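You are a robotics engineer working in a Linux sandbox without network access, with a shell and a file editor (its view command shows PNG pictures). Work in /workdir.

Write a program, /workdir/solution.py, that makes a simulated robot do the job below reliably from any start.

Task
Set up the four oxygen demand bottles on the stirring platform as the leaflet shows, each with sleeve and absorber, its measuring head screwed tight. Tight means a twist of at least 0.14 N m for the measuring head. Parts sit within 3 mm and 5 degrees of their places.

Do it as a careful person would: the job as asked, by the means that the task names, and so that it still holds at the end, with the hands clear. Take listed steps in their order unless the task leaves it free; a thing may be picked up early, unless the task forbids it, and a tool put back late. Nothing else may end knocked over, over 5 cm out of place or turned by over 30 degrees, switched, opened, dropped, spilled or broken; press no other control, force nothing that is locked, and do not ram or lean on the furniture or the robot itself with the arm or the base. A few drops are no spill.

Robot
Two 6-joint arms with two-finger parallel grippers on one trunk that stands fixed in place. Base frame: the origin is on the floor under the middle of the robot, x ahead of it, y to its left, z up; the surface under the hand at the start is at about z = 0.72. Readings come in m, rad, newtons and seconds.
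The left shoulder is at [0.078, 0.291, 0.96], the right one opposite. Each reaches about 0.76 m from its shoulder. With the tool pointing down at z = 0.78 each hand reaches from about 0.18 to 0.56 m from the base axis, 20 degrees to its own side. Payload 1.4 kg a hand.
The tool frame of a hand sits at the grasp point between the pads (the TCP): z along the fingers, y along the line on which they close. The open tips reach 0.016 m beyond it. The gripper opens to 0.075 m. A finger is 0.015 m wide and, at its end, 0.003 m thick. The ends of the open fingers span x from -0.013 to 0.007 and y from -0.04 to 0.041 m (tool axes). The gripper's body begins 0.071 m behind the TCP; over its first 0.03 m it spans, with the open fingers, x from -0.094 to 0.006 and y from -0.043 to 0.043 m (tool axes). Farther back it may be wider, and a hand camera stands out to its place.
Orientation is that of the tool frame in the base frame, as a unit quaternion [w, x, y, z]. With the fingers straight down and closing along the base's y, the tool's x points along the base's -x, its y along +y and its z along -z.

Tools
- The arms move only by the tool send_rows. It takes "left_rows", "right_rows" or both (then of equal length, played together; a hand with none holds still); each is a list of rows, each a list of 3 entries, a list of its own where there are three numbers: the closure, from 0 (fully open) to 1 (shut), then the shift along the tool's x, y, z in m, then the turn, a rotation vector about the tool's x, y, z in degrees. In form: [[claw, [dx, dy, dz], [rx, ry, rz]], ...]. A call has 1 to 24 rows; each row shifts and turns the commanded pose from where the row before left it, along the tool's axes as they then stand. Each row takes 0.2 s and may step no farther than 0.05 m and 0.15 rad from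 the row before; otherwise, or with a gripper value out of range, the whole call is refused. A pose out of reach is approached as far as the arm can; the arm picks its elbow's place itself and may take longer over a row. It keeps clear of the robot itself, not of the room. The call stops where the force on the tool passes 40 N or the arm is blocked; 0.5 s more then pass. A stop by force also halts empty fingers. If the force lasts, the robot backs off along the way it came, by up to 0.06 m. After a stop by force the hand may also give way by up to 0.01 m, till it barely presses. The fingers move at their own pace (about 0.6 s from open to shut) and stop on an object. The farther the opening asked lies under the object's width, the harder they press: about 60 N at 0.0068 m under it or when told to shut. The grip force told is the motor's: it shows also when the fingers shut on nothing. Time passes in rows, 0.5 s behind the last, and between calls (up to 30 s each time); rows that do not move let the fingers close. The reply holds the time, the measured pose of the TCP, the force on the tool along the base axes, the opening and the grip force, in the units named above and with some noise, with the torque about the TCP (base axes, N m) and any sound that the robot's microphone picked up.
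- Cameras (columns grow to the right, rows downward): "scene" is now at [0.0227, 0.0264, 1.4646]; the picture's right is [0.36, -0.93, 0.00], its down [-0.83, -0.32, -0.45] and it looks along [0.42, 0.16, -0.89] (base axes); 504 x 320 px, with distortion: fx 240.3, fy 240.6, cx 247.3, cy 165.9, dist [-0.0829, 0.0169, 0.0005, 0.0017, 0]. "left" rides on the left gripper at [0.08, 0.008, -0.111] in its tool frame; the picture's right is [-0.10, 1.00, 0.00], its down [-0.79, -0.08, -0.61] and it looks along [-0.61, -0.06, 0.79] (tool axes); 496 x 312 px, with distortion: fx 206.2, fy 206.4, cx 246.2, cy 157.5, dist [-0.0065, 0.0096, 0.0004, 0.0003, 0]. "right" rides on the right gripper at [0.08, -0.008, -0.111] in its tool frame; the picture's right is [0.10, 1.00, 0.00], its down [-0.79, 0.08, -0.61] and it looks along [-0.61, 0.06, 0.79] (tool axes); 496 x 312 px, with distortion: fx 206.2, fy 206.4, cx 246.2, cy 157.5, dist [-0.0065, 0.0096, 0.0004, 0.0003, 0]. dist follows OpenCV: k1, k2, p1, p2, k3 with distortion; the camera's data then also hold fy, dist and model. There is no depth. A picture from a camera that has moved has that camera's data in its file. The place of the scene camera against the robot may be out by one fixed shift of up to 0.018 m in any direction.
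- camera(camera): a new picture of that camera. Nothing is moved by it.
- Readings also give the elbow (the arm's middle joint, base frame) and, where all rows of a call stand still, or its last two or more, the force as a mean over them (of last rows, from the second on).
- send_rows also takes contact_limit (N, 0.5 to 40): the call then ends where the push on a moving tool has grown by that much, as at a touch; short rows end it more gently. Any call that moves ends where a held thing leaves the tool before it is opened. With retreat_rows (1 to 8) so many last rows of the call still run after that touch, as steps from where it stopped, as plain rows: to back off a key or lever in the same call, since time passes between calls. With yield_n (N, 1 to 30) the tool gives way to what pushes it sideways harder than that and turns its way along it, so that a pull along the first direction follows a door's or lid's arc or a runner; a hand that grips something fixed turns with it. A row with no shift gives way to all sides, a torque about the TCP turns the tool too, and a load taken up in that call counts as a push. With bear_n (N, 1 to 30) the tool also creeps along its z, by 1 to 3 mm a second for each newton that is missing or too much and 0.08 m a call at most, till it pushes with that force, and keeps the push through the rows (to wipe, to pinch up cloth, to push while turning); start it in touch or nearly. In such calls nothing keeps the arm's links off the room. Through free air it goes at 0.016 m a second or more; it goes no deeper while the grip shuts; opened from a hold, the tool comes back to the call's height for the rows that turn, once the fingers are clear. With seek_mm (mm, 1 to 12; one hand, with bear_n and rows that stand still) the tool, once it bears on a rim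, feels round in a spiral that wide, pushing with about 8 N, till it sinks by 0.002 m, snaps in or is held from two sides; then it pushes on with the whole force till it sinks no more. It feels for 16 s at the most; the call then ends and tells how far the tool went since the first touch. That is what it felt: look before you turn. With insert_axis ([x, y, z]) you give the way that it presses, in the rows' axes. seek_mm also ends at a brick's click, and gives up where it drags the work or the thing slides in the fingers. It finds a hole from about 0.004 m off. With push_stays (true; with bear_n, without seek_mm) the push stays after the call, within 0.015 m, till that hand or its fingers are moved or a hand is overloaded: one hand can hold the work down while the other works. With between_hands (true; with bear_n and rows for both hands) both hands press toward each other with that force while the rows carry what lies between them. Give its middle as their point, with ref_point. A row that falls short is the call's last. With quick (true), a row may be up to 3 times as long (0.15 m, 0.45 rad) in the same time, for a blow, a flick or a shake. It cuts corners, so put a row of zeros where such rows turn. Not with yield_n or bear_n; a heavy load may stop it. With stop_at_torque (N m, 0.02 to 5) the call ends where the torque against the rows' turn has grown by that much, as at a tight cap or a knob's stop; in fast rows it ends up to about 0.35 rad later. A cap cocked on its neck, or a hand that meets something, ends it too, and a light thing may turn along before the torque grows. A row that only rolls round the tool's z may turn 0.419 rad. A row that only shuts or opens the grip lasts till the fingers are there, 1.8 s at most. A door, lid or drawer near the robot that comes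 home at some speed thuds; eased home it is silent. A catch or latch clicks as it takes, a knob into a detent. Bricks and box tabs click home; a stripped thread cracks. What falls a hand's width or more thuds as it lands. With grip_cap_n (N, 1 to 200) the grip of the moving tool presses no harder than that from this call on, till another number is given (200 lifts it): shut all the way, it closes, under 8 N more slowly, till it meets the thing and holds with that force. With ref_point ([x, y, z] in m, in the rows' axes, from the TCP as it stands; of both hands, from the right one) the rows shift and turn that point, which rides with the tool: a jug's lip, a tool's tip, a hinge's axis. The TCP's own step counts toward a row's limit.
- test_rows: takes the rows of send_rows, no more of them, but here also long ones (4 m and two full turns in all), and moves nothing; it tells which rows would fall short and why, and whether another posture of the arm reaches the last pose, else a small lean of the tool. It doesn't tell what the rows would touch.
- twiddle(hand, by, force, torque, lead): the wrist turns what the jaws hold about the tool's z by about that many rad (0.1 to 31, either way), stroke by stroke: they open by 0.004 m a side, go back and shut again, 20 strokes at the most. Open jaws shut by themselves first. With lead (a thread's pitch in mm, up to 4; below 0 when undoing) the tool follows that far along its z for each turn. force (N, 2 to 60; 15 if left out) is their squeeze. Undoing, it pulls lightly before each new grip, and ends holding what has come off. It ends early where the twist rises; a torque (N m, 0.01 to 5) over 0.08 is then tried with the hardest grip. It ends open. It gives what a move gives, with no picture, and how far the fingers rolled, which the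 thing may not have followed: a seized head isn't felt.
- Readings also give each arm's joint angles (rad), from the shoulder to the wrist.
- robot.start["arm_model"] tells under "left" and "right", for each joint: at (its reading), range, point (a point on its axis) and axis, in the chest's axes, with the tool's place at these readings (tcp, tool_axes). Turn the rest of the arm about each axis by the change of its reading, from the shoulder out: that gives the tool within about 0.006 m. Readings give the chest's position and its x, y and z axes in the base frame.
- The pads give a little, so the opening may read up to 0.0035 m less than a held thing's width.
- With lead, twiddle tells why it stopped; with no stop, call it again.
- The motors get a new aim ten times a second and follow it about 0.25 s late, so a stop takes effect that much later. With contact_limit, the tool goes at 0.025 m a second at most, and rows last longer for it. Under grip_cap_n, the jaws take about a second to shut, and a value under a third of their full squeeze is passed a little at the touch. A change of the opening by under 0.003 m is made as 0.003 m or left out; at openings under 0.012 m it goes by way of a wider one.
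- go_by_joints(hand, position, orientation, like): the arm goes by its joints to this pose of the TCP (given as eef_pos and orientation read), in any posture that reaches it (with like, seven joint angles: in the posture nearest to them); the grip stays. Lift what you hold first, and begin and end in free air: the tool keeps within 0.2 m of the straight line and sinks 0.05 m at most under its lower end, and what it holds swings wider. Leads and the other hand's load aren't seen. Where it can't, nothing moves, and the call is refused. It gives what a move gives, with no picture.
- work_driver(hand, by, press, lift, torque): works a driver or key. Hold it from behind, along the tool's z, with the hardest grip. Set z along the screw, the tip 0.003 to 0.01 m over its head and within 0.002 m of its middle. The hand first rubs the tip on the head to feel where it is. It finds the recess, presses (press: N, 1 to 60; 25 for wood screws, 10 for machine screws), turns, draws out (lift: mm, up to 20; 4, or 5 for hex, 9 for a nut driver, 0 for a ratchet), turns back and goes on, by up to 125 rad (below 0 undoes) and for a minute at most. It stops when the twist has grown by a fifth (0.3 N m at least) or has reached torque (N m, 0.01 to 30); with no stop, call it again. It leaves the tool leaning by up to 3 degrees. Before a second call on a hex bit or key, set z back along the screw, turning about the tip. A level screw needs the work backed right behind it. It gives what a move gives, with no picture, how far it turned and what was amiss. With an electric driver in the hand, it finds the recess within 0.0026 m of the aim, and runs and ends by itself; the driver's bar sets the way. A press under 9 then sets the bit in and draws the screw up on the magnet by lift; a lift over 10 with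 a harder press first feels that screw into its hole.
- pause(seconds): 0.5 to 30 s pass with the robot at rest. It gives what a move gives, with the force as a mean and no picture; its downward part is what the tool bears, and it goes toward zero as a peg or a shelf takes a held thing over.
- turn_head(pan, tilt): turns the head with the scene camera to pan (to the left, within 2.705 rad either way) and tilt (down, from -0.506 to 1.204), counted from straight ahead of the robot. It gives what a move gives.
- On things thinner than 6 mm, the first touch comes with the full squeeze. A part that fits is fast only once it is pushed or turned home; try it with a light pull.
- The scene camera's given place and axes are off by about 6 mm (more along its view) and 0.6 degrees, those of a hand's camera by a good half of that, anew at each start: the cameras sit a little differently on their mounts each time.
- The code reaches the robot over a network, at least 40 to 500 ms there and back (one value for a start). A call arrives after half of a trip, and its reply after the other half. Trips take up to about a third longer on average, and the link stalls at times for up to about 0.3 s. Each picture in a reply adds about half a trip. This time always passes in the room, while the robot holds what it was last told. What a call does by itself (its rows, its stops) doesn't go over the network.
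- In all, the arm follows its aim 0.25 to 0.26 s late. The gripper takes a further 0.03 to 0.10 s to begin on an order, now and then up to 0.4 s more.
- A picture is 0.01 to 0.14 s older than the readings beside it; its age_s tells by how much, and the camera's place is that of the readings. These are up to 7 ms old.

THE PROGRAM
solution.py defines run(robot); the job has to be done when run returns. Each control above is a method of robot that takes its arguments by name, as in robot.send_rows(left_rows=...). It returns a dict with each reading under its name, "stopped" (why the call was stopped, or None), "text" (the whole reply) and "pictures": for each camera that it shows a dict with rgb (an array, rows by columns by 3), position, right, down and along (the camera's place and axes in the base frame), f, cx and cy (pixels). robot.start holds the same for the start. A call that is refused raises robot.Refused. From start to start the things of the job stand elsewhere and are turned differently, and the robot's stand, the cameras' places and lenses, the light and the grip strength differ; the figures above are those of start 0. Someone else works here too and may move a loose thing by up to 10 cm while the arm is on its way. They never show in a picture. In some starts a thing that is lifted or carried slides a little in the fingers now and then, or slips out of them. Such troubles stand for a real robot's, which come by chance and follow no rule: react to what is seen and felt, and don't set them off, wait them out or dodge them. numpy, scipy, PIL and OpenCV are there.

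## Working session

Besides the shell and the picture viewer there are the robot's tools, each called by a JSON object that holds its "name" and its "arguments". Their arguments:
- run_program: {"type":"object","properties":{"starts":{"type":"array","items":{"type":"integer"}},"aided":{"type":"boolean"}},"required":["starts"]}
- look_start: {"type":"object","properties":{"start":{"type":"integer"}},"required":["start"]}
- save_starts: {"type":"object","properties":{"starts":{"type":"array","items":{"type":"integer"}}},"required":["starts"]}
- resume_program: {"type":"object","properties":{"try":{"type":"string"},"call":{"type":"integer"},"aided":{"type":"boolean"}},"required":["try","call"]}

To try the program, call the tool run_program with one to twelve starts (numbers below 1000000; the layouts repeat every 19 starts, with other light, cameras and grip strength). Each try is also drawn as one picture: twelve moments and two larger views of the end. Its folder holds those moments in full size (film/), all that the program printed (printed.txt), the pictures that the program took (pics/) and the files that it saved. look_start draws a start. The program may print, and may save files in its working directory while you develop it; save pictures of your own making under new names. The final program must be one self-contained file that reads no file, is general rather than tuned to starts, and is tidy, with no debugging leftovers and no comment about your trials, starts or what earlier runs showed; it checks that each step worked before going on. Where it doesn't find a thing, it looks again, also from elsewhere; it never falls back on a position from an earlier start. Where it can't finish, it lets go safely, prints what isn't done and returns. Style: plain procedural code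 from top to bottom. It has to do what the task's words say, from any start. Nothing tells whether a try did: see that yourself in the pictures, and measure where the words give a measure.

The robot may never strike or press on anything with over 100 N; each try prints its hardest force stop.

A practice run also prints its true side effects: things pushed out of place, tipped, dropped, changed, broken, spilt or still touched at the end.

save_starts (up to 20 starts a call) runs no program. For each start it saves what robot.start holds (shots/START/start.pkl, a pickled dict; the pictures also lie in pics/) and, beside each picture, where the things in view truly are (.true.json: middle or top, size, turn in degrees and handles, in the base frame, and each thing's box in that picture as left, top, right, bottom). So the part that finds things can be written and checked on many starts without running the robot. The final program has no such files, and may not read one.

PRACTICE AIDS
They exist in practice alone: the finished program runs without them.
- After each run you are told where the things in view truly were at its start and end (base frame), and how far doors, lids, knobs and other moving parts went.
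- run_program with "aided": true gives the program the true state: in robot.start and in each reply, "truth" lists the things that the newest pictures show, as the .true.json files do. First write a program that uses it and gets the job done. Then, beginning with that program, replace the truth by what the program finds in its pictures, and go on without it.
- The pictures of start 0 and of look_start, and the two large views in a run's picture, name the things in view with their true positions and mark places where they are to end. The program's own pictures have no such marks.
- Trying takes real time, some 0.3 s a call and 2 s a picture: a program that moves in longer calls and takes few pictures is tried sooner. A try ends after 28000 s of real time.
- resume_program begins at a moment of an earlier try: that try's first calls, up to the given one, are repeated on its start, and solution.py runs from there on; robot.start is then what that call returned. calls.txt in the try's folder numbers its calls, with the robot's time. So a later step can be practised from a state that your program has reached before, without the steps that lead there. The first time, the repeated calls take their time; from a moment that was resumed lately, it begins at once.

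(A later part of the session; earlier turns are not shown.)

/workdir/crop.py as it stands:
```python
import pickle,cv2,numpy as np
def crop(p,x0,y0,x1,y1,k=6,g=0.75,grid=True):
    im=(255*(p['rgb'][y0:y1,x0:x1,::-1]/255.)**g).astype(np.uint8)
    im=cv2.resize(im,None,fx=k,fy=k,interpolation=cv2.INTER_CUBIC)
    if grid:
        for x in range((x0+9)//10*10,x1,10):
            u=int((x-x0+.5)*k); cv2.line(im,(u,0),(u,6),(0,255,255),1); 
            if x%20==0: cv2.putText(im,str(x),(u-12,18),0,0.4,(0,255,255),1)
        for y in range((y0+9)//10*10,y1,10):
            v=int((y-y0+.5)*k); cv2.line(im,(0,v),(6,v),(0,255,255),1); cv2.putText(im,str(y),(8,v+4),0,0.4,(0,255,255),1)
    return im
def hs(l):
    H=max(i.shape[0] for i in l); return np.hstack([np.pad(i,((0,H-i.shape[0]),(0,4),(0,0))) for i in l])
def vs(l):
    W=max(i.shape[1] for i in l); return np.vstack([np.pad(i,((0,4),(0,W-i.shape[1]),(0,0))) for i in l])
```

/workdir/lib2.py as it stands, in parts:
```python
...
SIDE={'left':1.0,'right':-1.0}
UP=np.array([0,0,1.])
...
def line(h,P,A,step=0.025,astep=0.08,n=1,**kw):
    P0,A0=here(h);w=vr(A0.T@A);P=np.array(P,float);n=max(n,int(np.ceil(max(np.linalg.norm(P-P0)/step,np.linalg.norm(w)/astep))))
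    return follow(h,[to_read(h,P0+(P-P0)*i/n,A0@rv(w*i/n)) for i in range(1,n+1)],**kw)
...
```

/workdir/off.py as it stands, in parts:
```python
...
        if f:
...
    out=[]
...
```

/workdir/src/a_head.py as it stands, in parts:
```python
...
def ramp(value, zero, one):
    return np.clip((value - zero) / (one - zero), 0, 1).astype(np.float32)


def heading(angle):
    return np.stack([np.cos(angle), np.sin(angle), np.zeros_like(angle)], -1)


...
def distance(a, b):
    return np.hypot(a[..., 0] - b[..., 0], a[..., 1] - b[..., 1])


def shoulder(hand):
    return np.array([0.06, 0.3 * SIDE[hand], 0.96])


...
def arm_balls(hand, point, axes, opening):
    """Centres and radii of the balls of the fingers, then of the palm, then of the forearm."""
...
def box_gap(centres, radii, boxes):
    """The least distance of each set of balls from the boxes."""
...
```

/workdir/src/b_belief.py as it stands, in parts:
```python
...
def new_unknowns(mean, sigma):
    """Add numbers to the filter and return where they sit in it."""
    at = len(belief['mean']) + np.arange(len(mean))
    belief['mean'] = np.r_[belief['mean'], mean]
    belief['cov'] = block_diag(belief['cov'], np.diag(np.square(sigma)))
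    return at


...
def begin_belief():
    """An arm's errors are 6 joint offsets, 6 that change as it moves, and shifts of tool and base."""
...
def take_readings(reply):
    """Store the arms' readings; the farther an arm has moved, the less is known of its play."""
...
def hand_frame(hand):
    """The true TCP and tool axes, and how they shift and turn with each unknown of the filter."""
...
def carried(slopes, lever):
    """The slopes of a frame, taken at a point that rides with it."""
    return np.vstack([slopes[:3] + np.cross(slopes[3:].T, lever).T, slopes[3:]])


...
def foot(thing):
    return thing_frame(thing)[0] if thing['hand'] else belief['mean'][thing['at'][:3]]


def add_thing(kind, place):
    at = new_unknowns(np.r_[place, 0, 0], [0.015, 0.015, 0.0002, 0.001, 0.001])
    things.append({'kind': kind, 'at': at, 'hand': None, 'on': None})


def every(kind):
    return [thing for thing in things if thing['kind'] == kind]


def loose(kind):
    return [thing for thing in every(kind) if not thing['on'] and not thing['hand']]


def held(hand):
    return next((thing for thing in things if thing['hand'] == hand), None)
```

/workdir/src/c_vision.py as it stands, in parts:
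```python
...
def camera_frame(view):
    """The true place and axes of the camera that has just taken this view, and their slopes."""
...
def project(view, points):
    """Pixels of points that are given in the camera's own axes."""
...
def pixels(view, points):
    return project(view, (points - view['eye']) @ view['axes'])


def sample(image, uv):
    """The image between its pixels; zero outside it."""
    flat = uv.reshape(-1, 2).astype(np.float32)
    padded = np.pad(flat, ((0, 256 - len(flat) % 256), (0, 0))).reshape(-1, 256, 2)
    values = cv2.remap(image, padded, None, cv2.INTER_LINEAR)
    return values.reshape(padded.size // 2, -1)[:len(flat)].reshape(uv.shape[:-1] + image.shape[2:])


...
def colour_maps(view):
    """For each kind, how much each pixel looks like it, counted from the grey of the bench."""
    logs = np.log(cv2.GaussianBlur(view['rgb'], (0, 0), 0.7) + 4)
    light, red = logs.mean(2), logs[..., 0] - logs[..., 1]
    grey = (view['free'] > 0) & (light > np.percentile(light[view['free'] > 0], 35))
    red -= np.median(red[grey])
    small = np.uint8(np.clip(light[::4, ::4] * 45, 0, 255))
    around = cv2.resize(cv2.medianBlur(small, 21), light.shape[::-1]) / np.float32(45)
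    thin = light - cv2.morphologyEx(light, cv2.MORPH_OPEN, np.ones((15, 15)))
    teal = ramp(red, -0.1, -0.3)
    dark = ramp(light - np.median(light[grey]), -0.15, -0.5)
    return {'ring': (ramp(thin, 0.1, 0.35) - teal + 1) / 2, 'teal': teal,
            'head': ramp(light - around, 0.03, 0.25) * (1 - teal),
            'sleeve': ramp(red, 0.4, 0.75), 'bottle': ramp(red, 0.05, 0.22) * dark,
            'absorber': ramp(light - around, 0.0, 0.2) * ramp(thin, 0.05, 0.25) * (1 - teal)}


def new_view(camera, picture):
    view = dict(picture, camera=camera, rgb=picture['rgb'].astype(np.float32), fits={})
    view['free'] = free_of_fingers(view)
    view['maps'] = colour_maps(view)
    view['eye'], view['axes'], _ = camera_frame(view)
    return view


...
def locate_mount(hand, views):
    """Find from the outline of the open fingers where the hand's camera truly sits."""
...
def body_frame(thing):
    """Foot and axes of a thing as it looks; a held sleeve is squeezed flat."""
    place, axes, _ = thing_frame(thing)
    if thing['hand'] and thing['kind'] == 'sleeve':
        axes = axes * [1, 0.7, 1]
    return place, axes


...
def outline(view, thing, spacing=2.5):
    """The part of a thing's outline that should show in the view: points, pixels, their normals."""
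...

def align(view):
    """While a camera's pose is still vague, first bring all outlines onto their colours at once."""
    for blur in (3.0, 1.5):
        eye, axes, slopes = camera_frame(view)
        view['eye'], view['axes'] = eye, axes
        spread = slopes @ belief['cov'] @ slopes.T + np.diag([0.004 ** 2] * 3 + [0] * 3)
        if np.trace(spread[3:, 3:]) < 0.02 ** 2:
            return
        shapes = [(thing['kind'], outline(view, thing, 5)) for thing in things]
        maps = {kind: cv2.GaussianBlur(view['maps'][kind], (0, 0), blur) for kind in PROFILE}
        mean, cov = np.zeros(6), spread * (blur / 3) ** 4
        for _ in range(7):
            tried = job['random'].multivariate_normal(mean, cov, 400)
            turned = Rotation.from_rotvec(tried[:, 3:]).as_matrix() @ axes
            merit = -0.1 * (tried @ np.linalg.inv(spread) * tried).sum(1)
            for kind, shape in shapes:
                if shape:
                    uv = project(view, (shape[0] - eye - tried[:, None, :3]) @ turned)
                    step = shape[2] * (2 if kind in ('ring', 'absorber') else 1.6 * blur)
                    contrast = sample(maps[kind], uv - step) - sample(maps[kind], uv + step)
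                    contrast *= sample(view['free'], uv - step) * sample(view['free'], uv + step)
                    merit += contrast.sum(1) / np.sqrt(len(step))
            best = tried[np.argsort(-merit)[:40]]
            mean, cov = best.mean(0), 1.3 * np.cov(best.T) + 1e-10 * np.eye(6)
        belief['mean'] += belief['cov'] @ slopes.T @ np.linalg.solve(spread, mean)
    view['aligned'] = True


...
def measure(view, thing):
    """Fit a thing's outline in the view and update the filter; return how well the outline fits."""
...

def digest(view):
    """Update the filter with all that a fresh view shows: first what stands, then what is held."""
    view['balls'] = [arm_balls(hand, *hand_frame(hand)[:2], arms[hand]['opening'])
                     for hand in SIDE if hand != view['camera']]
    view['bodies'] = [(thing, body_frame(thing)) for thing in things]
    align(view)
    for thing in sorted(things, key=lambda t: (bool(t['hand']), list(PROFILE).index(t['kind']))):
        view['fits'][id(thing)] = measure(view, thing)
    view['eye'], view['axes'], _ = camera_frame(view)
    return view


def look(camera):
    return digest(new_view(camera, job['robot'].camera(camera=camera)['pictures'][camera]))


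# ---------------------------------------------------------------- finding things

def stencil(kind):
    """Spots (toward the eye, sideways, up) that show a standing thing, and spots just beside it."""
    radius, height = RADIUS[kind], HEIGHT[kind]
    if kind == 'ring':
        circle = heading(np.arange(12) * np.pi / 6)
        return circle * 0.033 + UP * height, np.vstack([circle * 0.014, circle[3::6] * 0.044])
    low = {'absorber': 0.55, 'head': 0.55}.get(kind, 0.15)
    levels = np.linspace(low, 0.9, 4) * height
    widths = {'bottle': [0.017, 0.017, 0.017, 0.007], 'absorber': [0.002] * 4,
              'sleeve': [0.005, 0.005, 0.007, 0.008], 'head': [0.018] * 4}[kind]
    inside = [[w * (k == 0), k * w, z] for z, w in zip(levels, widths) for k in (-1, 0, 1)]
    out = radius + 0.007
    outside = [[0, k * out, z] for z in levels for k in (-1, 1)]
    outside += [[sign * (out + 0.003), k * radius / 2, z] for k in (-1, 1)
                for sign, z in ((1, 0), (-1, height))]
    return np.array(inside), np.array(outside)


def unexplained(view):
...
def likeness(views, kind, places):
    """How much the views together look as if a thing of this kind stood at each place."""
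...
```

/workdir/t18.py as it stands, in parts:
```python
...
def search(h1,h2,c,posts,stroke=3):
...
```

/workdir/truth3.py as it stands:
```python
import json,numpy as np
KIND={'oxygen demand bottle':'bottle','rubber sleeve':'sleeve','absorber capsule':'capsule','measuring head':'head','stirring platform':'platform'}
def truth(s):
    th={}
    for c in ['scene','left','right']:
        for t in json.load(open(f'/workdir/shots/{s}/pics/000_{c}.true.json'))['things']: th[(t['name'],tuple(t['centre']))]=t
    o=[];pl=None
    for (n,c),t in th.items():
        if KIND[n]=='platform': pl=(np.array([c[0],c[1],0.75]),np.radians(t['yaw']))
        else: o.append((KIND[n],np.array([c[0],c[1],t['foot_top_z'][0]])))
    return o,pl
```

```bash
        merit = likeness(views, kind, places) if len(places) else np.zeros(1)
        out.append((round(float(merit.max()), 2), places[merit.argmax()]))
        if merit.max() < least:
            return out
        add_thing(kind, places[merit.argmax()])
        places = places[merit > least / 2]
    return out


E
cat > off.py <<'E'
import pickle,sys,time,json,numpy as np,cv2
from crop import hs,vs
from truth3 import truth
np.set_printoptions(precision=4,suppress=True,linewidth=200)
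import glob
def load(parts='abc'):
    g={};exec(compile(''.join(open(f).read() for p in parts for f in glob.glob(f'/workdir/src/{p}_*.py')),'prog','exec'),g);return g
def overlay(g,view,k=2,box=None):
    im=cv2.resize(np.uint8(view['rgb'][...,::-1]),None,fx=k,fy=k,interpolation=cv2.INTER_CUBIC)
    for f in view['fits'].values():
        if f:
            for u in f['uv']: cv2.circle(im,(int((u[0]+.5)*k),int((u[1]+.5)*k)),1 if k>2 else 0,(0,255,0) if f['seen'] else (255,0,255),-1)
    return im if box is None else im[box[1]*k:box[3]*k,box[0]*k:box[2]*k]
def err(g,objs):
    out=[]
    for t in g['things']:
        c=[p for k,p in objs if k.replace('capsule','absorber')==t['kind']]
        if c: e=min((g['foot'](t)-p for p in c),key=np.linalg.norm);out.append((t['kind'][0],*(e[:2]*1e3).round().astype(int).tolist()))
    return ' '.join(f'{k}{x},{y}' for k,x,y in out)
def objs_of(s):
    o,pl=truth(s%19);u=np.array([np.cos(pl[1]),np.sin(pl[1]),0]);return o+[('ring',pl[0]+u*x*.088) for x in(-1.5,-.5,.5,1.5)]
E
cat > t22.py <<'E'
from off import *
for s in map(int,sys.argv[1:]):
    g=load();globals().update({k:v for k,v in g.items() if k[0]!='_'})
    D=pickle.load(open(glob.glob(f'runs/019_start{s}/data.pkl')[0],'rb'));P=D['pics'];objs=objs_of(s)
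    job['random']=np.random.default_rng(0);begin_belief();take_readings(D['start']);t0=time.time()
    for h in SIDE:
        ms=[]
        for ps in [[D['start']['pictures'][h]]]+[[p] for p in P if p['cam']==h]+[[D['start']['pictures'][h]]+[p for p in P if p['cam']==h][:1]]:
            arms[h]['mount']=np.zeros(3);locate_mount(h,[new_view(h,p) for p in ps]);ms.append(arms[h]['mount']*1e3)
        print(s,h,'mount',ms[-1].round(1),np.std(ms,0).round(2))
    take_readings(P[0]['read']);v=digest(new_view('scene',P[0]))
    for k in PROFILE:
        if k!='absorber': print('  ',k,[m for m,p in detect([v],k,0.35)],end='')
    v=digest(v);print('\n  ',err(g,objs));V=[v]
    for p in P[2:]:
        take_readings(p['read']);v=digest(new_view(p['cam'],p));V.append(v)
        print('  ',p['cam'][0],v.get('aligned',0)*1,' '.join(f"{t['kind'][0] if f['seen'] else t['kind'][0].upper()}{f['support']*10:.0f}/{f['contrast']*10:.0f}/{f['surprise']:.0f}" for t in things if (f:=v['fits'][id(t)])))
    for k in PROFILE: print('  ',k,[m for m,p in detect(V,k,0.25)],end='')
    print('\n  ',err(g,objs),round(time.time()-t0,1))
    for h in SIDE: x=belief['mean'][arms[h]['at']];print('  ',np.degrees(x[:6]).round(1),(x[12:]*1e3).round(1))
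    cv2.imwrite(f'v/o{s}.png',vs([hs([overlay(g,v)[:440] for v in V[i:i+2]]) for i in(1,3,5,7)]))
E
python3 t22.py 192 208
```

```text
[[30.7, -1.4], [35.1, -1.4], [35.1, 12.5], [30.7, 12.5], [30.7, -1.4]]
192 left mount [ 0.4 -1.3  6.2] [0.03 0.01 0.04]
192 right mount [ 3.8  2.2 -1.8] [0.06 0.03 0.24]
   ring [0.69, 0.56, 0.46, 0.4]   head [0.78, 0.77, 0.75, 0.72]   sleeve [0.68, 0.67, 0.63, 0.62]   bottle [0.7, 0.67, 0.64, 0.49]
   r16,17 r14,17 r9,13 r12,8 h5,9 h10,9 h15,-125 h6,9 s7,14 s14,20 s9,23 s11,21 b18,23 b9,25 b6,21 b18,25
   l 1 r7/4/0 r8/3/1 s8/6/0 s8/4/6 s8/5/0 b9/3/3 b7/4/2 b7/3/0
   l 0 r6/3/3 r6/4/7 r6/4/6 h9/3/1 h9/3/2 h9/2/1 s8/5/9 s7/4/16 s8/5/20 b7/4/18 b7/1/12 b7/3/8 b7/5/2
   l 0 r7/3/2 r8/3/5 r6/1/3 r8/4/2 h9/3/14 H7/1/2 h9/3/6 s8/5/3 s8/6/0 s8/5/1 s8/5/2 b6/5/4 b8/5/1
   l 0 r7/4/0 r8/4/1 r8/5/5 r7/4/0 h9/2/0 H9/0/1 h8/6/1 h9/3/0 s8/6/1 s8/6/1 s8/6/2 b7/6/5 b7/5/1
   r 1 r5/2/0 R4/1/36 R3/1/0 R3/1/0 H3/-0/2 H3/0/0 H2/-0/0 H2/-1/0 S4/-0/3 S6/0/14 S1/0/0 B4/0/0 B5/-2/0
   r 1 r6/3/3 R4/3/44 R3/1/0 R2/0/3 H2/1/0 H2/-0/1 H1/-1/0 S4/-0/3 S5/0/13 S2/0/8 B4/1/9 B3/-1/4 B2/3/2
   r 0 R4/0/2 R3/-0/1 R4/-0/3 R3/0/1 H2/0/1 H2/-0/0 H2/0/0 S3/0/4 S1/0/0 S2/0/0 B3/-0/1 B2/-0/2
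   r 0 R6/-1/0 R5/0/3 R3/0/1 R3/0/2 H1/0/0 H3/0/3 S5/0/0 S5/0/0 S4/1/5 S3/-0/0 B5/0/1 B5/1/1 B3/-1/0 B7/0/0
   ring []   head []   sleeve []   bottle []   absorber [0.63, 0.55, 0.55, 0.62]
   r7,8 r6,8 r5,6 r6,5 h2,5 h3,6 h13,-128 h3,5 s3,8 s6,10 s4,11 s4,10 b4,11 b3,11 b3,11 b6,11 a-204,-94 a-198,-76 a-195,-58 a-195,-37 3.1
   [-0.   0.1  0.1  3.5  0.5 -2.2] [ 0.6  3.4 -1.2 15.5  5.9  0.5]
   [-0.1 -0.2 -0.4 -1.  -3.6  1.8] [-2.6  0.8 -3.1  5.9  0.4  3.8]
208 left mount [ 1.8  0.8 -0.6] [0.02 0.01 0.04]
208 right mount [-1.4 -0.5  4.1] [0.05 0.01 0.08]
   ring [0.68, 0.62, 0.61, 0.52]   head [0.78, 0.76, 0.76, 0.76]   sleeve [0.72, 0.69, 0.66, 0.66]   bottle [0.75, 0.71, 0.74, 0.31]
   r16,19 r13,26 r15,21 r10,21 h14,14 h14,17 h13,14 h104,-100 s6,22 s6,21 s10,17 s5,18 b7,24 b6,26 b7,28
   l 1 r8/4/0 r6/4/5 r8/5/1 r8/4/3 b7/4/2 b8/7/2 b6/3/2
   l 0 r5/5/1 r9/5/19 r5/4/0 r8/5/6 H8/0/1 h9/4/1 h9/4/0 s8/5/1
   l 0 r9/4/3 r8/3/0 r8/4/5 r8/4/0 h8/3/6 h8/3/2 H6/0/1 h9/4/1 s8/5/4
   l 0 r8/3/0 r9/4/0 r9/4/5 h8/1/0 h8/2/3 H8/1/2 h8/3/1 s8/5/0
   r 1 r6/4/0 r5/4/2 h8/3/12 H9/1/1 h7/2/0 h7/2/2 s6/3/22
   r 0 r7/2/0 r6/3/0 r6/3/8 h8/3/1 h8/3/1 h8/3/1 s7/3/3 s5/2/1 s6/3/5 s7/4/0 b7/3/2 b8/4/3 b7/4/0
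   r 0 r6/2/0 r6/3/6 r7/3/1 r7/2/0 h7/4/2 h9/2/2 h7/1/1 s9/5/1 s7/5/1 s7/4/5 B7/0/1
   r 0 r6/4/0 R7/-1/6 r6/3/2 r6/2/3 h8/2/7 h9/2/4 h8/3/2 h8/3/0 s7/4/6 s6/2/8 s7/3/0 b6/2/4 b8/4/1 b7/3/2
   ring []   head []   sleeve []   bottle [0.24]   absorber [0.65, 0.74, 0.63, 0.55]
   r7,15 r6,18 r7,16 r6,17 h6,10 h7,12 h6,10 h95,-104 s2,17 s3,17 s6,13 s2,16 b4,18 b3,19 b4,19 a284,-88 a269,-91 a-167,234 a-146,510 3.1
   [-0.6  0.1 -0.2  0.8 -0.7 -3.1] [ 1.1  3.6 -3.3  6.  11.2  2.3]
   [ 0.4  0.6 -0.5 -0.1 -1.5  3. ] [ 0.1  1.  -2.2  4.5  0.7  3.4]
```

```bash
cd /workdir && cat > t23.py <<'E'
from off import *
g=load();globals().update({k:v for k,v in g.items() if k[0]!='_'})
rows=[]
for s,i in[(192,0),(192,6),(208,0),(208,4),(208,7)]:
    D=pickle.load(open(glob.glob(f'runs/019_start{s}/data.pkl')[0],'rb'));p=D['pics'][i];begin_belief();take_readings(p['read']);v=new_view(p['cam'],p)
    m=v['maps'];f=lambda *a:np.uint8(np.dstack(a)*255)[:220]
    rows.append(hs([p['rgb'][:220,:,::-1],f(m['bottle'],m['head'],m['sleeve']),f(m['teal'],m['absorber'],1-v['free'])]))
cv2.imwrite('v/a.png',vs(rows))
E
python3 t23.py
```

```text
(no output)
```

View /workdir/v/a.png

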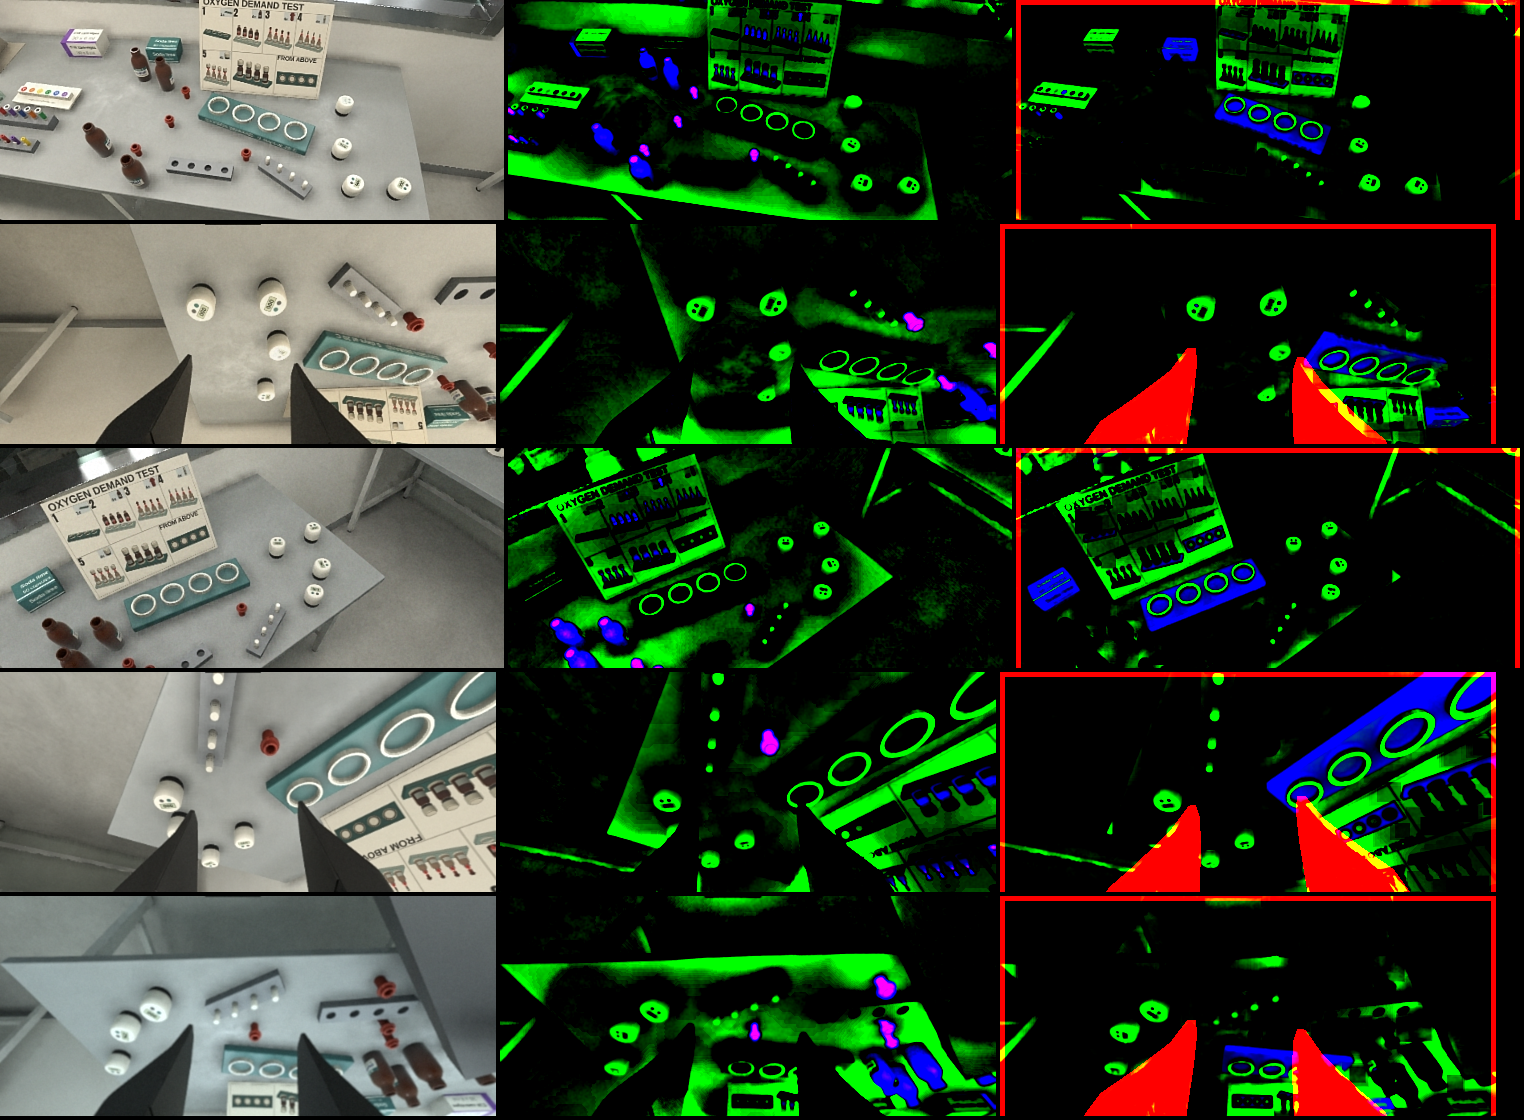

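```bash
cd /workdir && cat > ed.py <<'E'
def sub(f,a,b,n=1):
    f='/workdir/src/'+f;s=open(f).read();assert s.count(a)>=1,('missing',a[:60]);assert n!=1 or s.count(a)==1,('multi',a[:60]);open(f,'w').write(s.replace(a,b))
def func(f,name,new):
    import re
    f='/workdir/src/'+f;s=open(f).read();m=re.search(r'^def '+name+r'\(.*?(?=^def |^# -----|\Z)',s,re.S|re.M);assert m,name
    open(f,'w').write(s[:m.start()]+(new.strip('\n')+'\n\n\n' if new.strip() else '')+s[m.end():])
E
python3 - <<'E'
from ed import *
func('b_belief.py','restate','''
def restate(at, mean, sigma, slopes=None):
    """Replace some numbers; they follow the other unknowns by their slopes, give or take sigma."""
    slopes = np.zeros((len(at), len(belief['mean']))) if slopes is None else slopes
    link = slopes @ belief['cov']
    belief['mean'][at] = mean
    belief['cov'][at, :], belief['cov'][:, at] = link, link.T
    belief['cov'][np.ix_(at, at)] = link @ slopes.T + np.diag(np.square(sigma))
''')
func('b_belief.py','add_thing','')
sub('c_vision.py',"""    return {'ring': (ramp(thin, 0.1, 0.35) - teal + 1) / 2, 'teal': teal,
            'head': ramp(light - around, 0.03, 0.25) * (1 - teal),
            'sleeve': ramp(red, 0.4, 0.75), 'bottle': ramp(red, 0.05, 0.22) * dark,
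""","""    return {'ring': (ramp(thin, 0.1, 0.35) - teal + 1) / 2,
            'card': ramp(light - np.median(light[grey]), 0.0, 0.2),
            'head': ramp(light - around, 0.03, 0.25) * (1 - teal),
            'sleeve': ramp(red, 0.4, 0.75), 'bottle': ramp(red, 0.05, 0.22) * dark,
""")
func('c_vision.py','align','''
def align(view):
    """While a camera's pose is still vague, first bring all outlines onto their colours at once."""
    eye, axes, slopes = camera_frame(view)
    spread = slopes @ belief['cov'] @ slopes.T + np.diag([0.002 ** 2] * 3 + [0] * 3)
    if np.trace(spread[3:, 3:]) < 0.02 ** 2:
        return
    shapes = [(thing['kind'], outline(view, thing, 6)) for thing in things]
    best = np.zeros((40, 6))
    for blur, scatter, count in ((3, 1.1, 80), (2.5, 0.25, 25), (2, 0.12, 20), (1.5, 0.06, 20)):
        tried = np.repeat(best, count, 0)
        tried += scatter * job['random'].multivariate_normal(np.zeros(6), spread, len(tried))
        turned = Rotation.from_rotvec(tried[:, 3:]).as_matrix() @ axes
        merit = -0.05 * (tried @ np.linalg.inv(spread) * tried).sum(1)
        for kind, shape in shapes:
            if shape:
                colour = cv2.GaussianBlur(view['maps'][kind], (0, 0), blur)
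                uv = project(view, (shape[0] - eye - tried[:, None, :3]) @ turned)
                step = shape[2] * blur * (0.8 if kind in ('ring', 'absorber') else 1.5)
                contrast = sample(colour, uv - step) - sample(colour, uv + step)
                merit += (contrast * sample(view['free'], uv + step)).sum(1) / np.sqrt(len(step))
        best = tried[np.argsort(-merit)[:40]]
    belief['mean'] += belief['cov'] @ slopes.T @ np.linalg.solve(spread, best[0])
''')
func('c_vision.py','digest','''
def digest(view):
    """Update the filter with all that a fresh view shows: first what stands, then what is held."""
    before = belief['mean'].copy(), belief['cov'].copy()
    view['balls'] = [arm_balls(hand, *hand_frame(hand)[:2], arms[hand]['opening'])
                     for hand in SIDE if hand != view['camera']]
    view['bodies'] = [(thing, body_frame(thing)) for thing in things]
    align(view)
    for thing in sorted(things, key=lambda t: (bool(t['hand']), list(PROFILE).index(t['kind']))):
        view['fits'][id(thing)] = measure(view, thing)
    seen = [fit['seen'] for fit in view['fits'].values() if fit]
    view['trusted'] = sum(seen) >= 0.4 * len(seen)
    if not view['trusted']:
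        belief['mean'], belief['cov'] = before
    view['eye'], view['axes'], _ = camera_frame(view)
    return view
''')
func('c_vision.py','stencil','''
def stencil(kind):
    """Spots (toward the eye, sideways, up) that show a standing thing, and spots just beside it."""
    radius, height = RADIUS[kind], HEIGHT[kind]
    circle = heading(np.arange(12) * np.pi / 6)
    if kind == 'ring':
        return circle * 0.033 + UP * height, np.vstack([circle * 0.014, circle[3::6] * 0.044])
    if kind == 'absorber':
        return circle[::3] * 0.002 + UP * 0.048, circle[2:11] * [0.018, 0.012, 0] + UP * 0.048
    levels = np.linspace(0.55 if kind == 'head' else 0.15, 0.9, 4) * height
    widths = {'bottle': [0.017, 0.017, 0.017, 0.007], 'sleeve': [0.005, 0.005, 0.007, 0.008],
              'head': [0.018] * 4}[kind]
    inside = [[w * (k == 0), k * w, z] for z, w in zip(levels, widths) for k in (-1, 0, 1)]
    outside = [[0, k * (radius + 0.007), z] for z in levels for k in (-1, 1)]
    outside += [[sign * (radius + 0.01), k * radius / 2, z] for k in (-1, 1)
                for sign, z in ((1, 0), (-1, height))]
    return np.array(inside), np.array(outside)
''')
func('c_vision.py','detect','''
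def add_thing(kind, place):
    """Enter a new thing; its place is as far out as the scene camera's pose is."""
    at = new_unknowns(np.zeros(5), np.zeros(5))
    eye, _, slopes = camera_frame(job['overview'])
    ray = place - eye
    slopes = (np.eye(5, 3) - np.outer(np.r_[ray, 0, 0], UP) / ray[2]) @ carried(slopes, ray)[:3]
    restate(at, np.r_[place, 0, 0], [0.005, 0.005, 0.0002, 0.001, 0.001], slopes)
    things.append({'kind': kind, 'at': at, 'hand': None, 'on': None})


def detect(views, kind, least):
    """Add the best candidates for the things of this kind that are still missing."""
    step = 0.0025 if kind == 'absorber' else 0.005
    x, y = np.meshgrid(np.arange(0.08, 0.86, step), np.arange(-0.6, 0.85, step))
    places = np.stack([x.ravel(), y.ravel(), np.full(x.size, LEVEL[kind])], 1)
    places = places[np.minimum(*[distance(places, shoulder(hand)) for hand in SIDE]) < 0.79]
    hint = sum(sample(cv2.dilate(view['maps'][kind] * view['free'], np.ones((7, 7))),
                      pixels(view, places + UP * HEIGHT[kind] * 0.8)) for view in views)
    places = places[hint > 0.4]
    out = []
    while len(every(kind)) < 4:
        places = places[box_gap(places[:, None], 0.8 * RADIUS[kind], obstacles(False)) > 0]
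        if not len(places):
            return out
        merit = likeness(views, kind, places)
        places, merit = places[merit > least / 2], merit[merit > least / 2]
        if kind == 'absorber':
            rivals = np.vstack([places] + [foot(thing) for thing in loose(kind)])
            in_row = np.abs(distance(places[:, None], rivals) - 0.042) < 0.003
            merit = (2 * merit + (in_row * np.r_[merit, [0.8] * len(loose(kind))]).max(1, initial=0)) / 3
        if merit.max(initial=0) < least:
            return out + [-round(float(merit.max(initial=0)), 2)]
        out.append(round(float(merit.max()), 2))
        add_thing(kind, places[merit.argmax()])
    return out


def platform():
    """The middle of the row of rings and its heading, which points to the robot's left."""
    places = np.array([foot(ring) for ring in every('ring')])
    along = np.linalg.svd(places - places.mean(0))[2][0]
    return places.mean(0), np.arctan(-along[0] / along[1]) + np.pi / 2


def find_leaflet(view):
    """The upright leaflet behind the platform, as boxes that the hands must keep out of."""
    middle, angle = platform()
    grid = np.meshgrid(np.arange(0.06, 0.45, 0.008), np.arange(-0.3, 0.3, 0.012),
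                       np.arange(-0.45, 0.46, 0.075))
    back, side, turn = [values.ravel() for values in grid]
    places = (middle * [1, 1, 0] + UP * TABLE + np.outer(back, heading(angle - np.pi / 2))
              + np.outer(side, heading(angle)))
    along, away = heading(angle + turn)[:, None], heading(angle + turn - np.pi / 2)[:, None]
    paper = cv2.morphologyEx(view['maps']['card'], cv2.MORPH_CLOSE, np.ones((5, 5)))
    row, rise = np.linspace(-0.195, 0.195, 9), (0.012, 0.04, 0.08)
    on = [(s, 0.012) for s in row] + [(s, z) for s in row[::8] for z in rise]
    off = [(s, -0.012) for s in row] + [(s * 1.15, z) for s in row[::8] for z in rise]
    merit = 0
    for sign, spots in ((1, on), (-1, off)):
        s, z = np.array(spots).T[..., None]
        points = places[:, None] + along * s + (UP + 0.3 * away) * z
        merit += sign * sample(paper, pixels(view, points)).mean(1)
    best = merit.argmax()
    job['leaflet merit'] = merit[best]
    if merit[best] < 0.3:
        return []
    return [[*(places[best] + away[best, 0] * (0.1 + lean))[:2], angle + turn[best], 0.21, 0.1, 0.0,
             TABLE + top] for lean, top in ((0.0, 0.1), (0.025, 0.19), (0.05, 0.28))]


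def posts(kind, place):
    if kind == 'bottle':
        steps = [(0.028, 0.09), (0.022, 0.1), (0.016, 0.125)]
    else:
        steps = [(RADIUS[kind], HEIGHT[kind])]
    return [[place[0], place[1], 0, 0, 0, radius, place[2] + top] for radius, top in steps]


def obstacles(with_robot=True, without=()):
    """Boxes for the leaflet, the platform, all things that stand, and the robot's own body."""
    boxes = job['leaflet'] + (BODY if with_robot else [])
    if len(every('ring')) == 4:
        middle, angle = platform()
        boxes = boxes + [[middle[0], middle[1], angle, 0.185, 0.055, 0.0, LEVEL['ring']]]
    for thing in things:
        if not thing['hand'] and not any(thing is other for other in without):
            boxes = boxes + posts(thing['kind'], foot(thing))
    return np.reshape(boxes, (-1, 7))
''')
E
cat > t22.py <<'E'
from off import *
for s in map(int,sys.argv[1:]):
    g=load();globals().update({k:v for k,v in g.items() if k[0]!='_'})
    D=pickle.load(open(glob.glob(f'runs/019_start{s}/data.pkl')[0],'rb'));P=D['pics'];objs=objs_of(s)
    job['random']=np.random.default_rng(0);job['leaflet']=[];begin_belief();take_readings(D['start']);t0=time.time()
    for h in SIDE: locate_mount(h,[new_view(h,p) for p in [D['start']['pictures'][h]]+[p for p in P if p['cam']==h][:1]])
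    take_readings(P[0]['read']);v=job['overview']=digest(new_view('scene',P[0]));print(s,end='')
    for k in PROFILE:
        if k!='absorber': print(' ',k,detect([v],k,0.35),end='')
        if k=='ring': job['leaflet']=find_leaflet(v);print(' leaflet',job['leaflet merit'].round(2),end='')
    v=digest(v);V=[v];o=[]
    for p in P[2:]:
        take_readings(p['read']);v=digest(new_view(p['cam'],p));V.append(v)
        o.append(p['cam'][0]+':'+''.join((t['kind'][0] if f['seen'] else t['kind'][0].upper())+'!'*int(f['surprise']>16) for t in things if (f:=v['fits'][id(t)])))
    print('\n  ',*o)
    for k in PROFILE: 
        if len(every(k))<4: print('  ',k,detect([v for v in V if v['trusted']],k,0.25),end='')
    print('\n  ',err(g,objs),round(time.time()-t0,1))
    cv2.imwrite(f'v/o{s}.png',vs([hs([overlay(g,v)[:440] for v in V[i:i+2]]) for i in(1,3,5,7)]))
    im=overlay(g,V[0],1);b=job['leaflet'][0];c=np.r_[b[:2],.72]-heading(b[2]-np.pi/2)*.1
    cv2.line(im,*[tuple(pixels(V[0],c+k*heading(b[2])*.21).round().astype(int).tolist()) for k in(-1,1)],(0,0,255),1);cv2.imwrite(f'v/s{s}.png',im[:240])
E
python3 t22.py 190 191 192 194 195 199 208; python3 -c "
from crop import *
I=[cv2.imread(f'v/s{s}.png') for s in (190,191,192,194,195,199,208)];cv2.imwrite('v/a.png',vs([hs(I[:3]),hs(I[3:6]),I[6]]))"
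```

```text
190  ring [0.73, 0.57, 0.56, 0.49] leaflet 0.68  head [0.77, 0.73, 0.73, 0.58]  sleeve [0.67, 0.65, 0.62, 0.61]  bottle [0.71, 0.64, 0.61, 0.59]
   l:rrrsssbbbB l:rrrrhhssssbbbB l:RrR!rhhhssssb l:rrrrhHhhsssb r:rrrrhhhhss r:Rrrrhhhhssbb r:rrrrhhsssbbbB r:rrrrh!hhsssbB
   absorber [0.92, 0.88, 0.88, 0.83]
   r5,11 r5,9 r6,9 r7,8 h7,5 h4,5 h3,6 h-118,84 s6,6 s2,13 s3,13 s5,13 b1,13 b4,15 b2,16 b38,49 a6,10 a6,9 a5,10 a10,9 4.9
191  ring [0.64, 0.63, 0.55, 0.55] leaflet 0.66  head [0.76, 0.74, 0.7, 0.63]  sleeve [0.56, 0.52, 0.49, 0.48]  bottle [0.71, 0.66, 0.63, 0.61]
   l:rrrssssbbbB l:rrrrhhhhsbb l:rrrrhhhhbb l:rrrrhhhhbb r:rrrhhhhb r:rrrhhhHsssb r:rrrrhhhhsbbbB r:Rrrrhhhhssssbbbb
   absorber [0.82, 0.78, 0.71, 0.68]
   r-9,10 r-8,9 r-7,8 r-6,8 h-143,-59 h-6,7 h-5,6 h-5,8 s-11,11 s-10,12 s-11,13 s-8,13 b-7,10 b-8,13 b-10,14 b-6,31 a-5,10 a-5,10 a-4,11 a-9,11 4.1
192  ring [0.69, 0.54, 0.46, 0.4] leaflet 0.64  head [0.78, 0.77, 0.75, 0.72]  sleeve [0.68, 0.67, 0.63, 0.62]  bottle [0.7, 0.67, 0.64, 0.49]
   l:rrsssbbb l:rrrhhhsssbbbb l:rrrrhHhssssbb l:rrrrhHhhsssbb r:RRrrhhhhsssb r:Rrrrhhhsssbbbb r:rrrrhhhsssbbb r:Rrrrhhssssbbb
   absorber [0.88, 0.83, 0.78, 0.71]
   r-6,10 r-6,9 r-6,8 r-5,7 h-6,6 h-8,9 h5,-126 h-6,7 s-7,8 s-7,10 s-8,11 s-8,10 b-7,11 b-9,10 b-9,10 b-8,11 a-7,6 a-8,7 a-8,8 a-6,10 5.9
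194  ring [0.37, -0.32] leaflet 0.34  head [0.77, 0.75, 0.6, 0.56]  sleeve [0.75, 0.7, 0.7, 0.69]  bottle [0.76, 0.76, 0.74, 0.73]
   l:hbBB l:RhHSSsS!BBB l:RHHBb l:RHHBB r:Rhhb r:RHsssbb r:RhhssbbbB r:RHhsssbbb
   ring [0.35, 0.3, 0.25]   absorber [0.69, 0.72, 0.7, 0.71]
   r53,31 h2,-15 h0,-14 h-331,452 h-36,892 s3,-10 s9,-7 s14,-7 s15,-5 b20,-4 b22,-8 b17,-11 b15,-2 r6,-8 r-35,33 r50,38 a-129,46 a-129,89 a-126,131 a-126,174 3.9
195  ring [0.67, 0.6, 0.48, 0.44] leaflet 0.64  head [0.75, 0.74, 0.74, 0.64]  sleeve [0.57, 0.55, 0.5, 0.46]  bottle [0.72, 0.7, 0.66, 0.62]
   l:rrrssbbbb l:rrrrhhhssssBbb l:rrrrhhhhssb l:rrrrhhhssb r:Rrrhhhhs r:Rrrhhhhssssbb r:rrrrhhhssssbbb r:RRrrhhhssssbbbb
   absorber [0.83, 0.82, 0.79, 0.72]
   r11,10 r11,9 r12,9 r13,8 h-22,-122 h13,6 h14,6 h13,7 s10,7 s9,10 s10,11 s11,10 b9,12 b9,10 b7,10 b9,11 a10,8 a8,9 a8,8 a9,9 3.0
199  ring [0.64, 0.63, 0.61, 0.57] leaflet 0.79  head [0.77, 0.77, 0.75, 0.74]  sleeve [0.61, 0.61, 0.56, 0.42]  bottle [0.73, 0.68, 0.68, 0.67]
   l:rsssbbb l:rrrhhhssssbbbb l:rrrrhhhhsSbbb l:rrrrhhhhsssbbb r:Rrrrhh!hhs!bb r:Rrrrh!hhhsssbbb r:rrrrhhhhs!s!sbb!b r:Rrrrh!hhhsssSbbb
   absorber [0.92, 0.91, 0.87, 0.79]
   r4,-1 r4,-2 r5,-4 r5,-3 h5,-6 h0,-5 h-68,85 h3,-6 s1,0 s1,-3 s1,-2 s3,1 b3,-1 b0,1 b3,0 b3,1 a4,-6 a4,-4 a4,-4 a5,-3 4.8
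208  ring [0.52, 0.5, 0.41, 0.36] leaflet 0.88  head [0.78, 0.76, 0.76, 0.76]  sleeve [0.72, 0.69, 0.66, 0.66]  bottle [0.75, 0.71, 0.74, -0.31]
   l:rrrrbbb l:rrrrHhhs l:rrrrhhHhs l:rrrhhHhs r:rrhHhhs! r:rrrhhhssssbbb r:RrrrhhhsssB r:rRrrhhhhsssbbb
   bottle [0.32]   absorber [0.91, 0.88, 0.88, 0.83]
   r1,11 r1,12 r1,9 r2,8 h1,4 h2,5 h0,4 h89,-111 s-3,11 s-2,11 s0,6 s-3,10 b-1,12 b-2,13 b-1,13 b-1,34 a-1,5 a0,6 a-1,6 a0,6 4.2prog:752: RuntimeWarning: divide by zero encountered in scalar divide
```

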